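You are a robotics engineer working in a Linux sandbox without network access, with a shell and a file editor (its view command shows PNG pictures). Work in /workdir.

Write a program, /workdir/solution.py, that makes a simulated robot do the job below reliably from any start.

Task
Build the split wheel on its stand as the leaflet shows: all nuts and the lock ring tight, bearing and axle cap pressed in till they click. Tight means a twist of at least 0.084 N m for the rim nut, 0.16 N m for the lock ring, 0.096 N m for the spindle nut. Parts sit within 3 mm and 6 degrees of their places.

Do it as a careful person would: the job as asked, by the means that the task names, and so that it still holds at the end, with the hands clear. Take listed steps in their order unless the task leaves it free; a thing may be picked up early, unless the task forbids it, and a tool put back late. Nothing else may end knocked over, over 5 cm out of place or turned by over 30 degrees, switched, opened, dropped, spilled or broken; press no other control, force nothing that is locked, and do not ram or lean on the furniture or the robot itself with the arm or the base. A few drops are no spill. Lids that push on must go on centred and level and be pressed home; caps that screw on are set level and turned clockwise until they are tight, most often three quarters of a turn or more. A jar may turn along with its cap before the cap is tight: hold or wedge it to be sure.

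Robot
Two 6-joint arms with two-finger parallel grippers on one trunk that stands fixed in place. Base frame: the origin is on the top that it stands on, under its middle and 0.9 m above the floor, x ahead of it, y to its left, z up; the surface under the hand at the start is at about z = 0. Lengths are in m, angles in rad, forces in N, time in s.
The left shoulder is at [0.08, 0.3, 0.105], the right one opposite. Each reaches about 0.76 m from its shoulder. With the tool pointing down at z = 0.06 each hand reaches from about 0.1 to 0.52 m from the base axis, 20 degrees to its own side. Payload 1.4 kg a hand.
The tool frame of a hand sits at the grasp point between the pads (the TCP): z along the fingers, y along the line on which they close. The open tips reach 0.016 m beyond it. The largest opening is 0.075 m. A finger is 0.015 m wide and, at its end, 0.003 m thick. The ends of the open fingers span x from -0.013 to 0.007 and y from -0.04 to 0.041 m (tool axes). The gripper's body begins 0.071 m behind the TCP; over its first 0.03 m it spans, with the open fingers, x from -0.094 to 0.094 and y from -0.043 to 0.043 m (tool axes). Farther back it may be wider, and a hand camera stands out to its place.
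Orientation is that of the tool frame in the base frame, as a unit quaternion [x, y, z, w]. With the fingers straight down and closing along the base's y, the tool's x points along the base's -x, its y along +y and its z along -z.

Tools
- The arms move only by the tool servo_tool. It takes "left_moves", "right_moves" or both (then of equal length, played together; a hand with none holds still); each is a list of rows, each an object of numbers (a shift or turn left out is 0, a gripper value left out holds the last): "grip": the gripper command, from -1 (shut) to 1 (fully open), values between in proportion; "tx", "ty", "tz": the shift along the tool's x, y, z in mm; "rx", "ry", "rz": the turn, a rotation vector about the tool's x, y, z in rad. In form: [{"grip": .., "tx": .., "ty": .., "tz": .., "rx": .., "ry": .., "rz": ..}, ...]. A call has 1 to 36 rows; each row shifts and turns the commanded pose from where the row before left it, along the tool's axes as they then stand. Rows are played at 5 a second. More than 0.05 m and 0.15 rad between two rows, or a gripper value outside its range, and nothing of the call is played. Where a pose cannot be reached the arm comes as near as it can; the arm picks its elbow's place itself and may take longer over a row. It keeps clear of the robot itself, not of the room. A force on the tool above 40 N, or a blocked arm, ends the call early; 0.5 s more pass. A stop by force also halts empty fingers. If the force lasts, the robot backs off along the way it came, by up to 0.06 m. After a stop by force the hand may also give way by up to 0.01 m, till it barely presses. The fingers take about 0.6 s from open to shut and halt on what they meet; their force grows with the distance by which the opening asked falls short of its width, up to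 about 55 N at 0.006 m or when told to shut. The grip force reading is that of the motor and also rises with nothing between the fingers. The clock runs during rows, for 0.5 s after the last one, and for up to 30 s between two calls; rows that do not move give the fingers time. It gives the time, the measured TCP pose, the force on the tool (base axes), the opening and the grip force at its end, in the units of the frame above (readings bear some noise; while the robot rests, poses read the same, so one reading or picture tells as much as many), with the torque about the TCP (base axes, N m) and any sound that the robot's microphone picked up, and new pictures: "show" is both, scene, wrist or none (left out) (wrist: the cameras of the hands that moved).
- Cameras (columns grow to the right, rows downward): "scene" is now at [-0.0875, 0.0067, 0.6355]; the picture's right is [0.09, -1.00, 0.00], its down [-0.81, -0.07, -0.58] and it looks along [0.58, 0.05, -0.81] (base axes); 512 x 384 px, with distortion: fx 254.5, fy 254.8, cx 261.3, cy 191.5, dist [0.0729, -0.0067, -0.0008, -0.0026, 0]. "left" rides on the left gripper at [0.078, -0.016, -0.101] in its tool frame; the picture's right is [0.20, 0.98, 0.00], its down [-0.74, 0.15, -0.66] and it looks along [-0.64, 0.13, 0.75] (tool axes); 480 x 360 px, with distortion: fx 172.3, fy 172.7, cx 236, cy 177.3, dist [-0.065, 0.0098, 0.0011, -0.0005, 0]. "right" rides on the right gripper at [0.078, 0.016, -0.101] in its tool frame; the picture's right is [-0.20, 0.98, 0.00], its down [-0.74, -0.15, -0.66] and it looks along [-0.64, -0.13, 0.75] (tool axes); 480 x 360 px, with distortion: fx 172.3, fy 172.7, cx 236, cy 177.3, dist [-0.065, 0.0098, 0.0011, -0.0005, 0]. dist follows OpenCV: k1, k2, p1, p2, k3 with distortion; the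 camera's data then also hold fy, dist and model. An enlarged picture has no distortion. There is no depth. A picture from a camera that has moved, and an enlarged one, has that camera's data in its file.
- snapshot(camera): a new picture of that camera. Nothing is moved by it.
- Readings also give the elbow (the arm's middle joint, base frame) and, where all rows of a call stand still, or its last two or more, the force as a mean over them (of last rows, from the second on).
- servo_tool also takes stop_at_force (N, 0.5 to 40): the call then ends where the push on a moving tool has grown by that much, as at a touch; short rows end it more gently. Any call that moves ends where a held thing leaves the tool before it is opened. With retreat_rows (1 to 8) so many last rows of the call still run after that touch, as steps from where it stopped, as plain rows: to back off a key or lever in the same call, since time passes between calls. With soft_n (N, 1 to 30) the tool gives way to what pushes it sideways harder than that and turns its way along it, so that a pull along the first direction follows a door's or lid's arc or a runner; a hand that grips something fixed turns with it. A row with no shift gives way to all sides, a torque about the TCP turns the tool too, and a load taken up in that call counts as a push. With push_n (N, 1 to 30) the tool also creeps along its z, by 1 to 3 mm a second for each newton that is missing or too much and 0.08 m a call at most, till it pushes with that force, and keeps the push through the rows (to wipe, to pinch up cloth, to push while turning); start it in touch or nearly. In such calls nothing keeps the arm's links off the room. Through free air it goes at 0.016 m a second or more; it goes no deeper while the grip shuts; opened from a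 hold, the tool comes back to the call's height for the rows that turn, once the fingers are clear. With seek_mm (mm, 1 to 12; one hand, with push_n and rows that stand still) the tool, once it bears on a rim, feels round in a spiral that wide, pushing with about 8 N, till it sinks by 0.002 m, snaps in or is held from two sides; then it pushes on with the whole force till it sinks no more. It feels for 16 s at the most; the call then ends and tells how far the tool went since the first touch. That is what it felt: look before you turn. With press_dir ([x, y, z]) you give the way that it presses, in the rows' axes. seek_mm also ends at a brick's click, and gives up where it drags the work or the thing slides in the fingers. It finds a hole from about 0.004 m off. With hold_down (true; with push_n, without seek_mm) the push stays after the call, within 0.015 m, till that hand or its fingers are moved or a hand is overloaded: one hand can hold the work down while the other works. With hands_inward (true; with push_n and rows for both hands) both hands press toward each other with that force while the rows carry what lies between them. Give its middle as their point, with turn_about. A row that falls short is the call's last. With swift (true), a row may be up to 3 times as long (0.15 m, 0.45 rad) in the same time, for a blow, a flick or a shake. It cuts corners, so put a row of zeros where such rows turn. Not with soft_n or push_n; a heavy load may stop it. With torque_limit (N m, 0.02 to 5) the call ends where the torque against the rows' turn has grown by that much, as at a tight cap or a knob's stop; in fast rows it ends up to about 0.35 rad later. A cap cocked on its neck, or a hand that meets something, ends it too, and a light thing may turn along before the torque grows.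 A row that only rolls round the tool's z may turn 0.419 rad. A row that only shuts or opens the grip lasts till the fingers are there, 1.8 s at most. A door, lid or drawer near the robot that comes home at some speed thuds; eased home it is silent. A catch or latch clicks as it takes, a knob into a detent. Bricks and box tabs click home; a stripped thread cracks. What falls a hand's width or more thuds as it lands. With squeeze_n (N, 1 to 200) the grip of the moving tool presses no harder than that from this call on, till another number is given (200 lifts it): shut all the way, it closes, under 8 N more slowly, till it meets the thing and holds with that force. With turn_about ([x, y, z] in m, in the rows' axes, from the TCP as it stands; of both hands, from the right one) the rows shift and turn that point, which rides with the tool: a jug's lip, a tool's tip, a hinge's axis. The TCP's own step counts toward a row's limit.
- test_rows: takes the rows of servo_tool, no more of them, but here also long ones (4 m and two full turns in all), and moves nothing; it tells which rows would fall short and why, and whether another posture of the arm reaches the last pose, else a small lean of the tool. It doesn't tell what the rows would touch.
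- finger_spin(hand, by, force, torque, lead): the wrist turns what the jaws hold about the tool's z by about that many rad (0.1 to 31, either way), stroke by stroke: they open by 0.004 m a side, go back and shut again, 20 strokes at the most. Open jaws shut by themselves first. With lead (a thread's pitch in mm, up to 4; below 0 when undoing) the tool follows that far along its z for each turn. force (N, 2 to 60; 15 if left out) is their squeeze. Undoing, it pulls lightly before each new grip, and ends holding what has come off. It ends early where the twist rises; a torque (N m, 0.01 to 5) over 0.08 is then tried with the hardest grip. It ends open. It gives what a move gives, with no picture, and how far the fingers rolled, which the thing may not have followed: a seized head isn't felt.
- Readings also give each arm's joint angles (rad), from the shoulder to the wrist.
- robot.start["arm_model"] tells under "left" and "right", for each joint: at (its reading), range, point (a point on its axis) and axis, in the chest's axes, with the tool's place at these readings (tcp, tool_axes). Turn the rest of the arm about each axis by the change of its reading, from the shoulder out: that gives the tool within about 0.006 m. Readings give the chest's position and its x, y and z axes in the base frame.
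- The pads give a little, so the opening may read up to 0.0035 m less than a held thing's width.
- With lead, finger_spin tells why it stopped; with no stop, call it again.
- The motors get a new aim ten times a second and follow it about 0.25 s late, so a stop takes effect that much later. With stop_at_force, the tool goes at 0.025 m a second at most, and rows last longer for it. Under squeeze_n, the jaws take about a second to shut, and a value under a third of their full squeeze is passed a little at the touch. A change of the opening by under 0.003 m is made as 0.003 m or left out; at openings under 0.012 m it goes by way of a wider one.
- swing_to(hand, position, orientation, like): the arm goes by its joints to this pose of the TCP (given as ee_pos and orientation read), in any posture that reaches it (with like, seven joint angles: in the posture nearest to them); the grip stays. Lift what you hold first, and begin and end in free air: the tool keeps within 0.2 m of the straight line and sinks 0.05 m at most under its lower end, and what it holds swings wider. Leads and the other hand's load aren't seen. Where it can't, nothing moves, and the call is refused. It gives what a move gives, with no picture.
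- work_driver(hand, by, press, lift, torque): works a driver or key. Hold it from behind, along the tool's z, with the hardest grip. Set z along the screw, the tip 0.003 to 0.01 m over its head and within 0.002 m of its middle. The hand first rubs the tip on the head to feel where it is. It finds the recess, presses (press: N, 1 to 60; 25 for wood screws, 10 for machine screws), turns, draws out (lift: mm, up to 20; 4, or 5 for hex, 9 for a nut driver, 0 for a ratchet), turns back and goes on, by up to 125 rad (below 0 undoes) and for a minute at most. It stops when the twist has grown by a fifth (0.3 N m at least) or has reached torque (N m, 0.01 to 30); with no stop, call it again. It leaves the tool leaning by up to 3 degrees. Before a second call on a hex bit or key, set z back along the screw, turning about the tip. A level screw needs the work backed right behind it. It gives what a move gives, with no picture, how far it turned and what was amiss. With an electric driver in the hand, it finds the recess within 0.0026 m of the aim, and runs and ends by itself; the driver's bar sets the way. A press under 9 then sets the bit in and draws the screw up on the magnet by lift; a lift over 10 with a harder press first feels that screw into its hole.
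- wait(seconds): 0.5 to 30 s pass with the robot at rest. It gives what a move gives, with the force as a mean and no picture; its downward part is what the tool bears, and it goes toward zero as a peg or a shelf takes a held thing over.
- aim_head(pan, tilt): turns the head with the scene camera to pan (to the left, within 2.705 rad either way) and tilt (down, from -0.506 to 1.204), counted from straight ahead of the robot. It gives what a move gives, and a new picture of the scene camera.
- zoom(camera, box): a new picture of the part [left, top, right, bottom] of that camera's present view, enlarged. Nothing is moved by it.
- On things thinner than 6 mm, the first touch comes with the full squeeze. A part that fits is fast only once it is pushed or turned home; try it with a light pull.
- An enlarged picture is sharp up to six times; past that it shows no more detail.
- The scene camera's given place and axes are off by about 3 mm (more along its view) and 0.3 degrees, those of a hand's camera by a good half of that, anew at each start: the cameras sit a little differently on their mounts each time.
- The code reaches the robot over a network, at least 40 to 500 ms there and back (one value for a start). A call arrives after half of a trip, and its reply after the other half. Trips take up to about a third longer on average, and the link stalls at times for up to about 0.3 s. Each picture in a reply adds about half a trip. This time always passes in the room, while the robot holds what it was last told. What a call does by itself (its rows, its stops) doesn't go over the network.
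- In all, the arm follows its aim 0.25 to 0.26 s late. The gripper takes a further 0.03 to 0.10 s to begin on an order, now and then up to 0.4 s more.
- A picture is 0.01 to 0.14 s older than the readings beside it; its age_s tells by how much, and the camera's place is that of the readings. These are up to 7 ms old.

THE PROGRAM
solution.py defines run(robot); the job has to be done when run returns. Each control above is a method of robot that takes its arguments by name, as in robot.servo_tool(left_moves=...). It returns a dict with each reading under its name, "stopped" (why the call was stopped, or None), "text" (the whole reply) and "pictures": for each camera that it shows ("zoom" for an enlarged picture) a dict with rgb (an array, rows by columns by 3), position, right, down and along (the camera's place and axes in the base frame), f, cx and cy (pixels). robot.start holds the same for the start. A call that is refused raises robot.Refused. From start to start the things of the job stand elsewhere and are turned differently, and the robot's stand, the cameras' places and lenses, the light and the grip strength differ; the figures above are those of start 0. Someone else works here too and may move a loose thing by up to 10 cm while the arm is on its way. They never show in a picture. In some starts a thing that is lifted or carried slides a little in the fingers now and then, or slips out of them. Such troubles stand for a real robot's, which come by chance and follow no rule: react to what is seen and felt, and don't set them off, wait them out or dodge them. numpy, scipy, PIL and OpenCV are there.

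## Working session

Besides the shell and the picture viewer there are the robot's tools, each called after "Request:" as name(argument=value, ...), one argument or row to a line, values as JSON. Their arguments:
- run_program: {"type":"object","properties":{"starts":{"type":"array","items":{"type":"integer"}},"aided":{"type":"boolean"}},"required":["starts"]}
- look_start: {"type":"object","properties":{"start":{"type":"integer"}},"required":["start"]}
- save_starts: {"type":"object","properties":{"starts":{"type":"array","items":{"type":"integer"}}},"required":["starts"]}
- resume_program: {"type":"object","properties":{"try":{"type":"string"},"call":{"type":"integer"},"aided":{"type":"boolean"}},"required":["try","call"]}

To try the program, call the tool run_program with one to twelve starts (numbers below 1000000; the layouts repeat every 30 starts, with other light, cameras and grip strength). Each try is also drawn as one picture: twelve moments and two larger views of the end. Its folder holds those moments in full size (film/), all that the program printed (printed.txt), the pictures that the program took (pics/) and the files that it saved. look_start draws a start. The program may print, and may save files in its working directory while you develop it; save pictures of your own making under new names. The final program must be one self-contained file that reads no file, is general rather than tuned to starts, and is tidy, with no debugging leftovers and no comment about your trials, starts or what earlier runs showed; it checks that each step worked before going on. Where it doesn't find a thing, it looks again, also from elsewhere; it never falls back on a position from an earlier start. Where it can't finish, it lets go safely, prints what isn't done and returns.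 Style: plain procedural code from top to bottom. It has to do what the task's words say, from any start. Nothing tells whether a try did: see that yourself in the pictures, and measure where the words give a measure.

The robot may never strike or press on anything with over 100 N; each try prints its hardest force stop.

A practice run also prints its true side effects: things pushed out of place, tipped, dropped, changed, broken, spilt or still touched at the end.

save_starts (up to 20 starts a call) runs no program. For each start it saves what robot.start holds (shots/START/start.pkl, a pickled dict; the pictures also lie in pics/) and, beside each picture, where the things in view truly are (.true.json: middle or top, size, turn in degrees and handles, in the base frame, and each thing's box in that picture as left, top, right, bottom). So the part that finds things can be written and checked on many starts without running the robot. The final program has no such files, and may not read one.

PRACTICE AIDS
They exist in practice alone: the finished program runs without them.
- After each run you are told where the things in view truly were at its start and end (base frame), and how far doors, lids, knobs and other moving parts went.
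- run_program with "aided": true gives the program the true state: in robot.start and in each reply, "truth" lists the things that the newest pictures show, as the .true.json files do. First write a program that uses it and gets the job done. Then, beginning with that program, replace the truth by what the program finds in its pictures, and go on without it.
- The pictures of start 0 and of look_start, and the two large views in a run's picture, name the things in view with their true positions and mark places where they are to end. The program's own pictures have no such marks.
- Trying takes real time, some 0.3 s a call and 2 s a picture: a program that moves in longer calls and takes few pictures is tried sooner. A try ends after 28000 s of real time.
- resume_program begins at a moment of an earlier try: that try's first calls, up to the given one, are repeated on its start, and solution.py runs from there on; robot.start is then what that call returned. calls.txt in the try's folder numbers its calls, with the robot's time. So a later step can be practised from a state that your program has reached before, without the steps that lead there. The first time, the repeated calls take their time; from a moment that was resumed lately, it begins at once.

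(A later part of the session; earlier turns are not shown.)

```bash
cd /workdir && ls && wc -l src/*.py && cat mk.sh && cat src/a_head.py
```

```text
ba.py
dev.py
devtail.py
dv.py
exp1.py
exp2.py
kin.py
mk.sh
mock.py
mont.py
pics
runs
shots
solution.py
src
src_v1
start0
trk.py
  356 src/a_head.py
  240 src/b_vision.py
  142 src/c_arm.py
  115 src/d_look.py
  233 src/e_move.py
  199 src/f_survey.py
  184 src/g_plan.py
  201 src/h_work.py
   86 src/i_fasten.py
  129 src/j_main.py
 1885 total
#!/bin/bash
# usage: mk.sh [files...]  -> solution.py = src/*.py + files
cd /workdir && cat src/*.py "$@" > solution.py && python3 -m py_compile solution.py && rm -rf __pycache__ && wc -l solution.py
"""Builds the split wheel on its stand, step by step as the leaflet shows.

The scene camera maps the kit. Each hand then calibrates itself against that map with its own
camera, and every grasp and fitting is aimed by matching models of the parts to a close picture.
Units are m and rad, except in the tables, which say what they use. A pose is a 4 x 4 matrix.
"""
from types import SimpleNamespace as Thing

import cv2
import numpy as np
from scipy.ndimage import map_coordinates
from scipy.spatial.transform import Rotation

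MM = 0.001
DEG = np.pi / 180
UP = np.array([0.0, 0.0, 1.0])
TIP = 16 * MM
PINCH = np.array([0, 0, 13]) * MM
OPENING = 75 * MM
BOARD_SIZE = np.array([217.6, 778, 9]) * MM
BOARD_COLOUR = np.array([95, 122, 138])
LEAFLET_SIZE = np.array([4, 420, 307]) * MM
LEAFLET_LEAN = 12 * DEG


class Setback(Exception):
    """A step did not work out; the message says how."""


# ---------------------------------------------------------------- the kit and the leaflet's steps

def ring(inner, outer, height, outer_bevel=0.0, inner_bevel=0.0):
    half = [(inner, inner_bevel), (inner + inner_bevel, 0), (outer - outer_bevel, 0), (outer, outer_bevel)]
    return list(dict.fromkeys(half + [(r, height - z) for r, z in half[::-1]]))


def peg(radius, height, pin):
    return [(0, 0), (radius, 0), (radius, height), (pin, height), (pin, height + 3), (0, height + 3)]


def bolt_circle(radius, count, first):
    angles = (first + np.arange(count) * 360 / count) * DEG
    return [(radius * np.cos(a), radius * np.sin(a)) for a in angles]


STUDS = bolt_circle(50, 4, 45)

# In mm and degrees. profile: the (radius, height) outline that is turned about the part's axis;
# marks: further circles (radius, height, x, y); corners: the radii of the corners of a polygon that
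# stands for the outermost wall; period: the turn after which it looks the same; sided: it has an
# upper side; peg: what it rests on in the kit; colour: as seen beside a board of BOARD_COLOUR.
SHAPES = {
    "hub": dict(profile=[(0, 0), (25, 0), (25, 16.2), (68.8, 16.2), (68.8, 18.3), (61, 18.4), (61, 46),
                         (59.05, 50.4), (17, 50.4), (17, 93.6), (15.8, 95.2), (13.9, 95.2), (13.2, 88),
                         (9.3, 88), (9.3, 49), (5, 49), (5, 126.2), (4.4, 127.1), (0, 127.1)],
                period=90, sided=True, colour=(185, 192, 200)),
    "tyre": dict(profile=[(61.5, 2), (70, 0), (80, 0.5), (88.4, 4.8), (91.6, 12), (92, 18.5), (91.6, 25),
                          (88.4, 32.2), (80, 36.5), (70, 37), (61.5, 35)], colour=(55, 56, 57)),
    "outer rim": dict(profile=[(17.6, 0), (59, 0), (59, 6), (68.7, 6), (68.7, 9), (23, 9), (23, 19), (17.6, 19)],
                      marks=[(4.55, 9, x, y) for x, y in STUDS], period=90, sided=True, colour=(15, 80, 165)),
    "brake rotor": dict(profile=[(17.6, 0), (54.9, 0), (54.9, 2.7), (23.7, 2.7), (23.7, 9), (17.6, 9)],
                        sided=True, peg="rotor peg", colour=(140, 145, 150)),
    "disc spacer": dict(profile=ring(17.6, 22.5, 8.1, 0.6, 0.6), colour=(160, 50, 55)),
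    "axle spacer": dict(profile=ring(5.3, 9, 10, 0.4, 0.8), colour=(15, 110, 55)),
    "spacer tube": dict(profile=ring(5.7, 8, 38, 0.4, 0.6), colour=(110, 70, 20)),
    "axle cap": dict(profile=[(0, 0), (8, 0), (8.5, 0.5), (8.5, 10.9), (5.5, 14.1), (0, 14.1)],
                     sided=True, colour=(170, 150, 30)),
    "rim nut": dict(profile=ring(4.3, 6.5, 10), corners=[7.5] * 6, period=60, colour=(110, 105, 25)),
    "hub bearing": dict(profile=ring(5.2, 13, 8, 0.8, 0.5), marks=[(10.6, 8, 0, 0), (6.9, 8, 0, 0)],
                        colour=(150, 120, 100)),
    "lock ring": dict(profile=[(18.6, 0), (22.8, 0), (22.8, 9), (17.2, 9), (17.2, 1.8)],
                      corners=[24, 22.8] * 30, period=12, colour=(31, 38, 46)),
    "spindle nut": dict(profile=ring(5.3, 8.5, 9), corners=[9.8] * 6, period=60, colour=(130, 135, 140)),
    "wide washer": dict(profile=ring(5.3, 12.5, 3, 0.4, 0.8), peg="wide peg", colour=(120, 125, 130)),
    "rim washer": dict(profile=ring(4.3, 8.5, 2.1, 0.5, 0.5), peg="washer peg", colour=(120, 125, 130)),
    "stud": dict(profile=[(0, 0), (3.9, 0), (3.9, 21.6), (3, 22.9), (0, 22.9)]),
    "rotor peg": dict(profile=peg(24, 10, 17), colour=(150, 148, 135)),
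    "wide peg": dict(profile=peg(8, 9, 4.7), colour=(150, 148, 135)),
    "washer peg": dict(profile=peg(5.8, 9, 3.7), colour=(150, 148, 135)),
}

# Heights in mm over the hub's foot. seat: the part's foot on the finished wheel; gates: where the foot enters
# something tight on its way down; rest: how far over its seat the part lies till it is screwed or pressed home;
# drop: how far over its seat it is let go, where the fingers can't follow it; studs: one goes on each stud;
# pitch and twist (N m): its thread and how hard it is tightened; press: the fingers' opening for pressing it.
STEPS = [
    dict(kind="tyre", seat=18.4, gates=[50.4], drop=13),
    dict(kind="outer rim", seat=50, gates=[95.2, 73.3]),
    dict(kind="rim washer", seat=59, gates=[73.3], drop=3.5, studs=True),
    dict(kind="rim nut", seat=61, gates=[73.3], rest=4.5, studs=True, pitch=1.25, twist=0.3),
    dict(kind="disc spacer", seat=69, gates=[95.2]),
    dict(kind="brake rotor", seat=77, gates=[95.2]),
    dict(kind="lock ring", seat=86, gates=[95.2], rest=3.6, pitch=1, twist=0.5),
    dict(kind="spacer tube", seat=49.5, gates=[127], drop=18),
    dict(kind="hub bearing", seat=88, gates=[127], rest=2, drop=6, press=16),
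    dict(kind="axle spacer", seat=96, gates=[127]),
    dict(kind="wide washer", seat=106, gates=[127]),
    dict(kind="spindle nut", seat=109, gates=[127], rest=4.5, pitch=1.25, twist=0.35),
    dict(kind="axle cap", seat=118, gates=[127], rest=2, press=0),
]

# In mm. tips: how far over the part's foot the fingertips grip; across: its width there;
# aside: the grip's distance from the part's axis; squeeze (N): a limit for what a hard grip might spoil.
GRASPS = {
    "tyre": dict(tips=20, across=30.5, aside=76.7),
    "outer rim": dict(tips=10, across=46),
    "rim washer": dict(tips=-2.5, across=17),
    "rim nut": dict(tips=1.5, across=13),
    "disc spacer": dict(tips=1.2, across=44.6),
    "brake rotor": dict(tips=3.7, across=47.4),
    "lock ring": dict(tips=1.5, across=47.5),
    "spacer tube": dict(tips=29, across=15.8),
    "hub bearing": dict(tips=2, across=25.6),
    "axle spacer": dict(tips=2, across=17.8),
    "wide washer": dict(tips=-2.5, across=25),
    "spindle nut": dict(tips=1.5, across=17),
    "axle cap": dict(tips=2.5, across=17, squeeze=30),
}


# ---------------------------------------------------------------- poses

def pose(position=(0, 0, 0), turn=(0, 0, 0)):
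    """A pose from a position and a rotation vector."""
    T = np.eye(4)
    T[:3, :3] = Rotation.from_rotvec(turn).as_matrix()
    T[:3, 3] = position
    return T


def nudged(T, step):
    """T shifted by step[:3] and turned about its own origin by step[3:], both in the outer axes."""
    out = pose(T[:3, 3] + step[:3], step[3:])
    out[:3, :3] = out[:3, :3] @ T[:3, :3]
    return out


def difference(A, B):
    """The step that nudges B into A."""
    turn = Rotation.from_matrix(A[..., :3, :3] @ np.swapaxes(B[..., :3, :3], -1, -2)).as_rotvec()
    return np.concatenate([A[..., :3, 3] - B[..., :3, 3], turn], -1)


def about_z(angle):
    return pose(turn=(0, 0, angle))


def raised(T, height):
    return pose(height * UP) @ T


def inverse(T):
    return np.linalg.inv(T)


def carried(T, points):
    return points @ np.swapaxes(T[..., :3, :3], -1, -2) + T[..., None, :3, 3]


def length(v):
    return np.linalg.norm(v, axis=-1)


def unit(v):
    return v / (length(v)[..., None] + 1e-12)


def heading(T):
    """The turn about the vertical, read from the y axis, which stays level in parts and in the tool."""
    return np.arctan2(-T[0, 1], T[1, 1])


def lean(T):
    return np.arccos(np.clip(T[2, 2], -1, 1))


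def wrapped(angle, period=2 * np.pi):
    return (angle + period / 2) % period - period / 2


def spread(xy=0.0, z=0.0, tilt=0.0, yaw=0.0):
    """The covariance of a pose from its uncertainties in mm and degrees."""
    return np.diag(np.array([xy * MM, xy * MM, z * MM, tilt * DEG, tilt * DEG, yaw * DEG]) ** 2)


def grid_of(xs, ys):
    return np.stack(np.meshgrid(xs, ys, [0.0]), -1).reshape(-1, 3)


# ---------------------------------------------------------------- models of the parts and the fingers

def profile_of(kind):
    return np.array(SHAPES[kind]["profile"], float) * MM


def radius_of(kind):
    return profile_of(kind)[:, 0].max()


def height_of(kind):
    return profile_of(kind)[:, 1].max()


def period_of(kind):
    return SHAPES[kind].get("period", 0) * DEG


def flipped(kind, T):
    return T @ pose(height_of(kind) * UP, (0, np.pi, 0))


def doubt_of(part, xy, z, tilt, yaw):
    """As spread, without a turn that would not show."""
    return spread(xy, z, tilt, yaw * (period_of(part.kind) > 0 or lean(part.pose) > 30 * DEG))


def section_of(kind):
    """The signed distance to the profile, on a grid of 0.25 mm that begins 20 mm under the foot."""
    shape = SHAPES[kind]
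    if "section" not in shape:
        corners = np.array(shape["profile"], float) + [0, 20]
        filled = np.zeros((corners.max(0)[::-1] * 4 + 80).astype(int), np.uint8)
        cv2.fillPoly(filled, [np.rint(corners * 4).astype(np.int32)], 1)
        outside, inside = (cv2.distanceTransform(m, cv2.DIST_L2, 5) for m in (1 - filled, filled))
        shape["section"] = (outside - np.maximum(inside - 1, 0)) * MM / 4
    return shape["section"]


def distance_to(kind, points):
    """How far points in the part's own frame lie outside it."""
    section = section_of(kind)
    cells = np.rint(np.stack([points[..., 2] * 4000 + 80, length(points[..., :2]) * 4000], -1))
    inside = np.clip(cells, 0, np.array(section.shape) - 1).astype(int)
    return section[inside[..., 0], inside[..., 1]] + np.abs(cells - inside).max(-1) / 4000


def surface_points(kind):
    count = int(np.clip(radius_of(kind) / MM * 0.8, 12, 60))
    return np.array([(x, y, z) for r, z in profile_of(kind) for x, y in bolt_circle(r, count, 0)])


def body_points(kind, count):
    """Points spread through the part's material."""
    rng = np.random.default_rng(0)
    points = rng.uniform((-1, -1, 0), (1, 1, 1), (200 * count, 3)) * ([radius_of(kind)] * 2 + [height_of(kind)])
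    return points[distance_to(kind, points) < -0.4 * MM][:count]


def box_about(T, radius, height):
    return carried(T, np.array([(x, y, z) for x, y in bolt_circle(radius, 8, 0) for z in (0, height)]))


def solids_of(parts):
    """The (kind, pose) pairs that make up the parts."""
    return [(part.kind, part.pose) for part in parts] + [
        ("stud", part.pose @ pose(np.array([x, y, 50.4]) * MM)) for part in parts if part.kind == "hub" for x, y in STUDS]


def outline(kind, eye, spacing):
    """Points and tangents of the edges and silhouettes that face the eye, all in the part's frame."""
    shape, profile = SHAPES[kind], profile_of(kind)
    sides = np.roll(profile, -1, 0) - profile
    normals = unit(np.c_[sides[:, 1], -sides[:, 0]])
    points, tangents = [], []

    def add_circle(radius, centre, faces=None):
        angles = np.linspace(0, 2 * np.pi, int(np.clip(2 * np.pi * radius / spacing, 16, 160)), endpoint=False)
        out = np.c_[np.cos(angles), np.sin(angles), 0 * angles]
        on = out * radius + centre
        keep = np.ones(len(on), bool)
        if faces is not None:
            a, b = (((eye - on) * (out * n[0] + UP * n[1])).sum(1) > 0 for n in faces)
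            keep = (a != b) | (a & b & (faces[0] @ faces[1] < 0.5))
        points.append(on[keep])
        tangents.append(np.cross(UP, out)[keep])

    def add_line(a, b):
        count = int(np.clip(length(b - a) / spacing, 2, 20))
        points.append(np.linspace(a, b, count + 2)[1:-1])
        tangents.append(np.tile(unit(b - a), (count, 1)))

    for i, (r, z) in enumerate(profile):
        before, after = normals[i - 1], normals[i]
        if r == 0 or before[0] * after[1] <= before[1] * after[0]:
            continue
        if "corners" in shape and r == profile[:, 0].max():
            radii = np.array(shape["corners"]) * MM
            corners = np.c_[radii[:, None] * bolt_circle(1, len(radii), 0), np.full(len(radii), z)]
            ends = np.roll(corners, -1, 0)
            facing = ((eye - corners) * np.cross(ends - corners, UP)).sum(1) > 0
            for k in range(len(radii)):
                if facing[k] or (eye[2] - z) * (2 * (z > 0) - 1) > 0:
                    add_line(corners[k], ends[k])
                if z == 0 and facing[k] != facing[k - 1] and radii[k] == radii.max():
                    add_line(corners[k], corners[k] + UP * sides[i, 1])
            continue
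        add_circle(r, UP * z, (before, after))
        if after[0] > 0.9999 and sides[i, 1] > 3 * MM and length(eye[:2]) > r:
            for side in (1, -1):
                angle = np.arctan2(eye[1], eye[0]) + side * np.arccos(r / length(eye[:2]))
                foot = np.array([r * np.cos(angle), r * np.sin(angle), z])
                add_line(foot, foot + UP * sides[i, 1])
    for r, z, x, y in shape.get("marks", []):
        add_circle(r * MM, np.array([x, y, z]) * MM)
    return np.vstack(points), np.vstack(tangents)


def finger_back(z):
    """The tool x of a finger's sloping edge at the tool z."""
    return np.interp(z, np.array([-60, -40, -20, 0, 16]) * MM, np.array([-94, -62, -41, -20, -5]) * MM)


def finger_thickness(z):
    return np.interp(z, np.array([-60, -20, 16]) * MM, np.array([27, 10, 3]) * MM)


def finger_ends(width):
    return np.array([(x * MM, side * (width / 2 + 1.5 * MM), TIP) for x in (7, -5) for side in (1, -1)])


def hand_points(width):
    """Points on the fingers and the palm, in the tool frame."""
    points = [(x, y, -64 * MM) for x in np.arange(-94, 15, 9) * MM for y in np.arange(-45, 46, 9) * MM]
    for z in np.array([16, 12, 8, 3, -3, -10, -18, -26, -34, -42, -51, -60]) * MM:
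        for x in np.linspace(finger_back(z), 7 * MM, int((7 * MM - finger_back(z)) / (7 * MM)) + 2):
            points += [(x, side * (width / 2 + t), z) for side in (1, -1) for t in (0, finger_thickness(z))]
    return np.array(points)


def in_fingers(points, width):
    """Which points of the tool frame lie in the fingers or the gripper's body, with a little to spare."""
    x, y, z = points[..., 0], np.abs(points[..., 1]) - width / 2, points[..., 2]
    return ((z < TIP + MM) & (x < 8 * MM) & (x > finger_back(z) - MM)
            & ((y > -0.5 * MM) | (z < -58 * MM)) & (y < finger_thickness(z) + 1.5 * MM))


def hidden(points, viewer, solids):
    """Which points the solids or the viewer's fingers hide from its camera."""
    eye = (viewer.pose @ viewer.mount)[:3, 3]
    rays, reach = unit(eye - points), length(eye - points)
    out = np.zeros(len(points), bool)
    if viewer.width is not None:
        steps = np.arange(70, 160, 1.5) * MM
        along = carried(inverse(viewer.pose), eye - steps[:, None] * rays[:, None])
        out = (in_fingers(along, viewer.width) & (steps < reach[:, None] + MM)).any(1)
    for kind, T in solids:
        size = np.hypot(radius_of(kind), height_of(kind) / 2)
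        start, way = carried(inverse(T), points), rays @ T[:3, :3]
        to_middle = UP * height_of(kind) / 2 - start
        nearest = np.clip((to_middle * way).sum(1), 0, reach)
        near = ~out & (length(to_middle - nearest[:, None] * way) < size)
        if near.any():
            steps = np.cumsum(np.minimum(0.3 * 1.15 ** np.arange(100), 2.5)) * MM
            lengths = np.maximum(nearest[near] - size, 0)[:, None] + steps[steps < 2 * size]
            out[near] = (distance_to(kind, start[near, None] + lengths[..., None] * way[near, None]) < -0.2 * MM).any(1)
    return out
```

```bash
cd /workdir && cat src/b_vision.py src/c_arm.py
```

```text
# ---------------------------------------------------------------- pictures

def camera_pose(picture):
    T = pose(picture["position"])
    T[:3, :3] = Rotation.from_matrix(np.c_[picture["right"], picture["down"], picture["along"]]).as_matrix()
    return T


def view_of(picture, camera):
    """A picture without distortion, ready for matching, as taken from the given camera pose."""
    rgb = picture["rgb"].astype(np.float32)
    return Thing(pose=camera, f=picture["f"], centre=np.array([picture["cx"], picture["cy"]]), rgb=rgb,
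                 tones=np.sqrt(cv2.GaussianBlur(rgb, (0, 0), 0.8) + 10), edges=None, blurred={})


def project(view, points):
    seen = carried(inverse(view.pose), points)
    return view.centre + view.f * seen[..., :2] / np.maximum(seen[..., 2:], 1e-3)


def in_view(view, points, margin=4):
    pixels = project(view, points)
    return ((pixels > margin) & (pixels < np.array(view.rgb.shape[1::-1]) - 1 - margin)).all(-1)


def cropped(view, points):
    """The part of the view that holds the points."""
    pixels, size = project(view, points), np.array(view.rgb.shape[1::-1])
    low = np.clip(pixels.min(0) - 8, 0, size - 16).astype(int)
    high = np.clip(pixels.max(0) + 8, low + 16, size).astype(int)
    window = np.s_[low[1]:high[1], low[0]:high[0]]
    return Thing(pose=view.pose, f=view.f, centre=view.centre - low, rgb=view.rgb[window], tones=view.tones[window],
                 edges=edges_of(view)[(slice(None),) + window], blurred={})


def zoom_box(lens, camera, points, least):
    """The box of the plain picture that holds the points, at least so many pixels wide."""
    seen = carried(inverse(camera), points)
    xy = np.clip(seen[:, :2] / np.maximum(seen[:, 2:], 1e-3), -1.6, 1.6)
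    r2 = (xy ** 2).sum(1, keepdims=True)
    pixels = [lens["cx"], lens["cy"]] + lens["f"] * xy * (1 + lens["dist"][0] * r2 + lens["dist"][1] * r2 ** 2)
    size = np.array(lens["rgb"].shape[1::-1])
    low, high = np.clip(pixels.min(0), 0, size), np.clip(pixels.max(0), 0, size)
    half = size * np.clip(((high - low) / size).max(), least / size[0], 0.8) / 2
    middle = np.clip((low + high) / 2, half, size - half)
    return [int(v) for v in np.r_[middle - half, middle + half]]


def pixel_index(pixels, shape):
    return tuple(np.clip(pixels[..., k] + 0.5, 0, shape[-1 - k] - 1).astype(int) for k in (1, 0))


def edges_of(view):
    """Edge strength from 0 to 1 for each of eight directions."""
    if view.edges is None:
        gx, gy = cv2.Sobel(view.tones, -1, 1, 0) / 8, cv2.Sobel(view.tones, -1, 0, 1) / 8
        xx, xy, yy = (gx * gx).sum(2), (gx * gy).sum(2), (gy * gy).sum(2)
        strength, direction = np.sqrt(xx + yy), np.arctan2(2 * xy, xx - yy)
        crest = np.clip(2.5 * (strength / (cv2.GaussianBlur(strength, (0, 0), 2.5) + 0.01) - 0.8), 0, 1)
        weight = crest * (xx + yy) / (xx + yy + 0.2 ** 2)
        view.edges = np.float32([weight * np.exp(4 * (np.cos(direction - k * np.pi / 4) - 1)) for k in range(8)])
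    return view.edges


def edge_pixels(view, points, tangents):
    """The pixels of points on edges, and the edges' normals there."""
    pixels = project(view, points)
    along = unit(project(view, points + 0.1 * MM * tangents) - pixels)
    return pixels, along[..., ::-1] * [1, -1]


def direction_bins(normals):
    return np.rint(np.arctan2(normals[..., 1], normals[..., 0]) / (np.pi / 8)).astype(int) % 8


def edge_support(view, pixels, normals, blur):
    """The mean edge strength under rows of pixels, each in its direction."""
    if blur not in view.blurred:
        view.blurred[blur] = np.array([cv2.GaussianBlur(m, (0, 0), blur) for m in edges_of(view)])
    maps = view.blurred[blur]
    return maps[(direction_bins(normals),) + pixel_index(pixels, maps.shape)].mean(-1)


def nearest_edges(view, pixels, normals, reach):
    """How far along each normal the picture's edge lies, and whether there is one."""
    steps = np.arange(-reach - 1, reach + 1.1, 0.5)
    line = pixels[:, None] + steps[:, None] * normals[:, None]
    tones = np.stack([map_coordinates(view.tones[..., c], [line[..., 1], line[..., 0]], order=1, mode="nearest")
                      for c in range(3)], -1)
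    slope = length(tones[:, 2:] - tones[:, :-2])
    peaks = (slope[:, 1:-1] >= slope[:, :-2]) & (slope[:, 1:-1] > slope[:, 2:])
    best = np.argmax(peaks * slope[:, 1:-1] * np.exp(-(steps[2:-2] / reach) ** 2), 1) + 1
    a, b, c = (slope[np.arange(len(best)), best + k] for k in (-1, 0, 1))
    return steps[best + 1] + 0.25 * (a - c) / np.minimum(a - 2 * b + c, -1e-6), peaks.any(1) & (b > 0.12)


# ---------------------------------------------------------------- laying models on a picture

def fit_of(kind, T, doubt, free=False):
    """A pose to be fitted, with the covariance of what is expected. A free one is searched for by itself."""
    return Thing(kind=kind, pose=T, expected=T, doubt=doubt, left=doubt, free=free, match=0.0)


def viewer_at(T, doubt, arm=None):
    """The fit of what carries the camera: an arm's tool, with its fingers and load, or the camera alone."""
    viewer = fit_of(None, T, doubt)
    viewer.mount, viewer.width = (arm.mount, arm.width) if arm else (np.eye(4), None)
    viewer.load = [(arm.held.kind, arm.grip)] if arm and arm.held else []
    return viewer


def trace_edges(view, viewer, fits, others):
    """Gives each fit the points and tangents, in its own frame, of those of its edges that the view shows."""
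    view.pose = viewer.pose @ viewer.mount
    eye = view.pose[:3, 3]
    solids = solids_of(fits + others) + [(kind, viewer.pose @ grip) for kind, grip in viewer.load]
    for fit in fits:
        points, tangents = [], []
        for kind, T in solids_of([fit]):
            on, along = outline(kind, carried(inverse(T), eye[None])[0], 4 * length(T[:3, 3] - eye) / view.f)
            points.append(carried(T, on))
            tangents.append(along @ T[:3, :3].T)
        points, tangents = np.vstack(points), np.vstack(tangents)
        keep = in_view(view, points)
        if keep.any():
            keep[keep] = ~hidden(points[keep], viewer, solids)
        fit.points, fit.tangents = carried(inverse(fit.pose), points[keep]), tangents[keep] @ fit.pose[:3, :3]
        fit.count, fit.shown = keep.sum(), keep.mean()


def edges_in_place(fits):
    return (np.vstack([np.zeros((0, 3))] + [carried(fit.pose, fit.points) for fit in fits]),
            np.vstack([np.zeros((0, 3))] + [fit.tangents @ fit.pose[:3, :3].T for fit in fits]))


def pixel_motion(view, points, centre):
    """How the pixels of the points move with a step about the centre: an array of n x 2 x 6."""
    seen = carried(inverse(view.pose), points)
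    axes = view.pose[:3, :3].T
    shift = view.f / seen[:, 2, None, None] * (axes[:2] - (seen[:, :2] / seen[:, 2:])[..., None] * axes[2])
    return np.concatenate([shift, np.cross((points - centre)[:, None], shift)], -1)


def root_of(covariance):
    values, vectors = np.linalg.eigh(covariance)
    return vectors[:, values > 1e-12] * np.sqrt(values[values > 1e-12])


def search_step(view, fits, moved):
    """The step of the moved fit that best lays the fits' edges on the picture, by a random search that narrows."""
    points, tangents = edges_in_place(fits)
    root, rng = root_of(moved.doubt), np.random.default_rng(len(points))
    if len(points) < 12 or root.size == 0:
        return np.zeros(6)
    chosen = rng.permutation(len(points))[:350]
    pixels, normals = edge_pixels(view, points[chosen], tangents[chosen])
    motion = np.float32(pixel_motion(view, points[chosen], moved.pose[:3, 3]) @ root)
    effect = np.einsum("nai,naj->ij", motion, motion) / len(motion)
    mean, scatter, bins = np.zeros(len(effect)), np.eye(len(effect)), direction_bins(normals)
    for attempt in range(16):
        blur = np.sqrt(np.trace(effect @ scatter))
        if blur < 0.8:
            break
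        shrink = int(np.clip(blur / 6, 1, min(view.rgb.shape[:2]) / 8))
        maps = [cv2.resize(m, None, fx=1 / shrink, fy=1 / shrink, interpolation=cv2.INTER_AREA) for m in edges_of(view)]
        maps = np.array([cv2.GaussianBlur(m, (0, 0), max(0.2 * blur / shrink, 0.6)) for m in maps])
        tries = np.float32(rng.multivariate_normal(mean, scatter, 1200 if attempt else 5000))
        u, v = (np.clip((pixels[:, k] + 0.5 + tries @ motion[:, k].T) / shrink, 0, maps.shape[2 - k] - 1).astype(int)
                for k in (0, 1))
        score = np.log(maps[bins, v, u].mean(1) + 1e-4) - 0.006 * (tries ** 2).sum(1)
        elite = tries[np.argsort(-score)[:45]]
        mean, scatter = elite.mean(0), 0.2 * scatter + 0.9 * np.atleast_2d(np.cov(elite.T))
    return root @ mean


def search_turn(view, fit):
    """The turn about the fit's own axis that best lays its holes, studs and corners on the picture."""
    doubt = np.sqrt(fit.pose[:3, 2] @ fit.doubt[3:, 3:] @ fit.pose[:3, 2])
    telling = np.abs((unit(np.cross(UP, fit.points)) * fit.tangents).sum(1)) < 0.999
    if telling.sum() < 8 or doubt < 1.2 * DEG:
        return 0.0
    angles = np.linspace(-1, 1, 91) * min(3 * doubt, period_of(fit.kind) / 2)
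    turned = np.array([fit.pose @ about_z(angle) for angle in angles])
    edges = edge_pixels(view, carried(turned, fit.points[telling]),
                        fit.tangents[telling] @ np.swapaxes(turned[:, :3, :3], 1, 2))
    return angles[np.argmax(edge_support(view, *edges, 1.2) * np.exp(-0.02 * (angles / doubt) ** 2))]


def refine(view, viewer, fits, reaches):
    """Draws the viewer and the fits to the nearest edges, looking so many pixels far in each round.

    Leaves in each its pose and remaining covariance, and in each fit the share of its edges that matched.
    """
    fits = [fit for fit in fits if len(fit.points)]
    movers = [viewer] + fits
    roots = [root_of(m.doubt) for m in movers]
    ends = np.cumsum([0] + [root.shape[1] for root in roots])
    columns = [slice(a, b) for a, b in zip(ends, ends[1:])]
    owner = np.repeat(np.arange(1, len(movers)), [len(fit.points) for fit in fits])
    for reach in reaches if fits else ():
        points, tangents = edges_in_place(fits)
        pixels, normals = edge_pixels(view, points, tangents)
        offsets, found = nearest_edges(view, pixels, normals, reach)
        found &= in_view(view, points, 2)
        rows, pull = np.zeros((len(points), ends[-1])), np.zeros(ends[-1])
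        for k, (m, root, column) in enumerate(zip(movers, roots, columns)):
            own, sign = (owner > 0, -1) if m is viewer else (owner == k, 1)
            motion = pixel_motion(view, points[own], m.pose[:3, 3])
            rows[own, column] = sign * np.einsum("na,nai->ni", normals[own], motion) @ root
            pull[column] = np.linalg.lstsq(root, difference(m.expected, m.pose), rcond=None)[0]
        change = np.zeros(ends[-1])
        for scale in reach / np.array([1.5, 2.5, 3.0]):
            weights = found / (1 + ((offsets - rows @ change) / scale) ** 2) ** 2 / 1.5 ** 2
            remaining = np.linalg.inv(rows.T @ (rows * weights[:, None]) + np.eye(ends[-1]))
            change = remaining @ (rows.T @ (weights * offsets) + pull)
        for m, root, column in zip(movers, roots, columns):
            m.pose, m.left = nudged(m.pose, root @ change[column]), root @ remaining[column, column] @ root.T
        matched = found & (np.abs(offsets - rows @ change) < 1.0)
        for k, fit in enumerate(fits, 1):
            fit.match = matched[owner == k].mean()
        view.pose = viewer.pose @ viewer.mount


def lay_on(view, viewer, fits, others):
    """Fits the viewer and the fits to the view, coarsely and then finely. The others only hide things."""
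    trace_edges(view, viewer, fits, others)
    free, landmarks = [fit for fit in fits if fit.free], [fit for fit in fits if not fit.free]
    enough = sum(fit.count for fit in landmarks) > 150
    viewer.pose = nudged(viewer.pose, -search_step(view, landmarks if enough else fits, viewer))
    view.pose = viewer.pose @ viewer.mount
    for fit in free:
        fit.pose = nudged(fit.pose, search_step(view, [fit], fit))
    trace_edges(view, viewer, fits, others)
    refine(view, viewer, fits, (4, 3))
    for fit in free:
        fit.pose = fit.pose @ about_z(search_turn(view, fit))
    trace_edges(view, viewer, fits, others)
    refine(view, viewer, fits, (2.5, 2, 2))


# ---------------------------------------------------------------- the arm and its calibration

JOINTS = [0, 1, 3, 4, 5, 6]


def ask(world, control, **arguments):
    """Calls a control of the robot, and counts the clicks that it hears."""
    try:
        reply = getattr(world.robot, control)(**arguments)
    except world.robot.Refused as refusal:
        raise Setback(f"the robot refused: {refusal}") from refusal
    heard = reply["text"].partition("heard")[2]
    world.clicks += "snap" in heard or "click" in heard
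    return reply


def turned_about(point, turns, shifts=0.0):
    """The motions of turning about a point by rows of rotation vectors, and then shifting."""
    T = np.tile(np.eye(4), (len(turns), 1, 1))
    T[:, :3, :3] = Rotation.from_rotvec(np.array(turns)).as_matrix()
    T[:, :3, 3] = point - T[:, :3, :3] @ point + shifts
    return T


def links(arm, q, errors=None):
    """For rows of joint angles: the motion of each link from the model's posture, and the tool's pose.

    The errors hold a small step for each joint and the tool, and how far three joints sag under their lever.
    """
    q = np.atleast_2d(q)
    T, chain = np.eye(4), []
    if errors is not None:
        errors = np.broadcast_to(errors, (len(q), 45))
        ideal, q = links(arm, q)[0], q.copy()
        wrist = carried(ideal[4], arm.points[5:])[:, 0]
        for k in (1, 2, 3):
            lever = wrist - carried(ideal[k], arm.points[k:k + 1])[:, 0]
            q[:, k] += errors[:, 41 + k] * (length(lever[:, :2]) - 0.25 * (k < 3)) / 0.25
    for k, point in enumerate([*arm.points, arm.home[:3, 3]]):
        if errors is not None:
            T = T @ turned_about(point, errors[:, 6 * k + 3:6 * k + 6], errors[:, 6 * k:6 * k + 3])
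        if k < 6:
            T = T @ turned_about(point, (q[:, k, None] - arm.rest[k]) * arm.axes[k])
            chain.append(T)
    return chain, T @ arm.home


def joint_steps(arm, chain, tool, steps):
    """The turns of the joints that nudge the tool by the steps, for rows of postures."""
    axes = np.stack([T[:, :3, :3] @ axis for T, axis in zip(chain, arm.axes)], 1)
    points = np.stack([carried(T, point[None])[:, 0] for T, point in zip(chain, arm.points)], 1)
    J = np.concatenate([np.cross(axes, tool[:, None, :3, 3] - points), axes], 2)
    return np.linalg.solve(J @ np.swapaxes(J, 1, 2) + 1e-5 * np.eye(6), J @ steps[..., None])[..., 0]


def joints_for(arm, targets):
    """Joint readings that truly bring the tool to each target, and how far they stay from their limits."""
    targets = np.reshape(targets, (-1, 4, 4))
    wrist = carried(targets, carried(inverse(arm.home), arm.points[5:]))[:, 0] - arm.points[0]
    bearing = np.arctan2(wrist[:, 1], wrist[:, 0])
    q = np.tile([0, 0.6, 1.2, 1.2, np.pi / 2, 0], (len(targets), 1))
    q[:, 0] = bearing * np.sign(arm.axes[0, 2])
    q[:, 5] = wrapped(np.arctan2(-targets[:, 0, 1], targets[:, 1, 1]) - bearing) * np.sign(arm.axes[5, 2])
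    for _ in range(9):
        chain, tool = links(arm, q, arm.errors)
        miss = difference(targets, tool)
        if np.abs(miss).max() < 2e-5:
            break
        step = joint_steps(arm, chain, tool, miss)
        q += step / np.maximum(1, np.abs(step).max(1, keepdims=True) / 0.4)
    room = np.minimum(q - arm.limits[:, 0], arm.limits[:, 1] - q).min(1)
    return q, np.where(np.abs(miss).max(1) < 0.5 * MM, room, -1.0)


def note_readings(arm, reply):
    arm.reading = pose(reply[arm.name + "_ee_pos"], Rotation.from_quat(reply[arm.name + "_orientation"]).as_rotvec())
    arm.q = np.array(reply[arm.name + "_joint angles"])[JOINTS]
    arm.width = reply[arm.name + "_grip_width"]
    arm.force, arm.twist = np.array(reply[arm.name + "_wrist_force"]), reply[arm.name + "_torque"][2]


def make_arm(start, name):
    """An arm's model and state.

    aim: the commanded pose; lead: by how much the joints' commands must lead them; errors and doubt: the
    calibration and its covariance; play: what the last look showed beyond it; grip: the held part's pose
    in the tool frame; anchor: the same when the part last moved in the fingers.
    """
    model, chest = start["arm_model"][name], pose(start["chest position"])
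    chest[:3, :3] = np.array(start["chest axes"]).T
    home = pose(model["tcp"], Rotation.from_matrix(np.array(model["tool_axes"]).T).as_rotvec())
    arm = Thing(name=name, home=chest @ home, rest=np.array(model["at"])[JOINTS],
                limits=np.array(model["range"])[JOINTS], lens=start["pictures"][name],
                axes=unit(np.array(model["axis"])[JOINTS] @ chest[:3, :3].T),
                points=carried(chest, np.array(model["point"])[JOINTS]), parked=False, calibrated=False, mount_known=False,
                errors=np.zeros(45), play=np.zeros(6), lead=np.zeros(6), held=None, grip=None, anchor=None)
    note_readings(arm, start)
    arm.aim, arm.mount = arm.reading, inverse(arm.reading) @ camera_pose(arm.lens)
    arm.doubt = np.zeros((45, 45))
    for k in range(7):
        block = spread(7, 5, 0.7, 0.7) if k == 0 else spread(1, 1, 0.25, 0.25)
        if k < 6:
            block[3:, 3:] += np.outer(arm.axes[k], arm.axes[k]) * (1.8 * DEG) ** 2
        arm.doubt[6 * k:6 * k + 6, 6 * k:6 * k + 6] = block
    arm.doubt[42:, 42:] = np.eye(3) * (0.6 * DEG) ** 2
    arm.first_doubt = arm.doubt
    return arm


def modelled_tool(arm):
    return links(arm, arm.q, arm.errors)[1][0] @ inverse(links(arm, arm.q)[1][0]) @ arm.reading


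def tool_pose(arm):
    """Where the tool truly is."""
    return nudged(modelled_tool(arm), arm.play)


def held_pose(arm):
    return tool_pose(arm) @ arm.grip


def error_effects(arm, q):
    tools = links(arm, np.tile(q, (46, 1)), arm.errors + 1e-5 * np.eye(46, 45))[1]
    return difference(tools[:45], tools[45]).T / 1e-5


def tool_doubt(arm, q, slack=0.0):
    """The covariance of the modelled tool pose in a posture, with a share of the first doubt added."""
    effects = error_effects(arm, q)
    return effects @ (arm.doubt + slack * arm.first_doubt) @ effects.T + spread(0.6, 0.5, 0.15, 0.15)


def learn_tool(arm, seen, slack):
    """Takes in a fit of the tool that began from modelled_tool and tool_doubt with that slack."""
    arm.doubt = arm.doubt + slack * arm.first_doubt
    gain = arm.doubt @ error_effects(arm, arm.q).T @ np.linalg.inv(seen.doubt)
    arm.errors = arm.errors + gain @ difference(seen.pose, seen.expected)
    arm.doubt = arm.doubt - gain @ (seen.doubt - seen.left) @ gain.T
    arm.play = difference(seen.pose, modelled_tool(arm))
```

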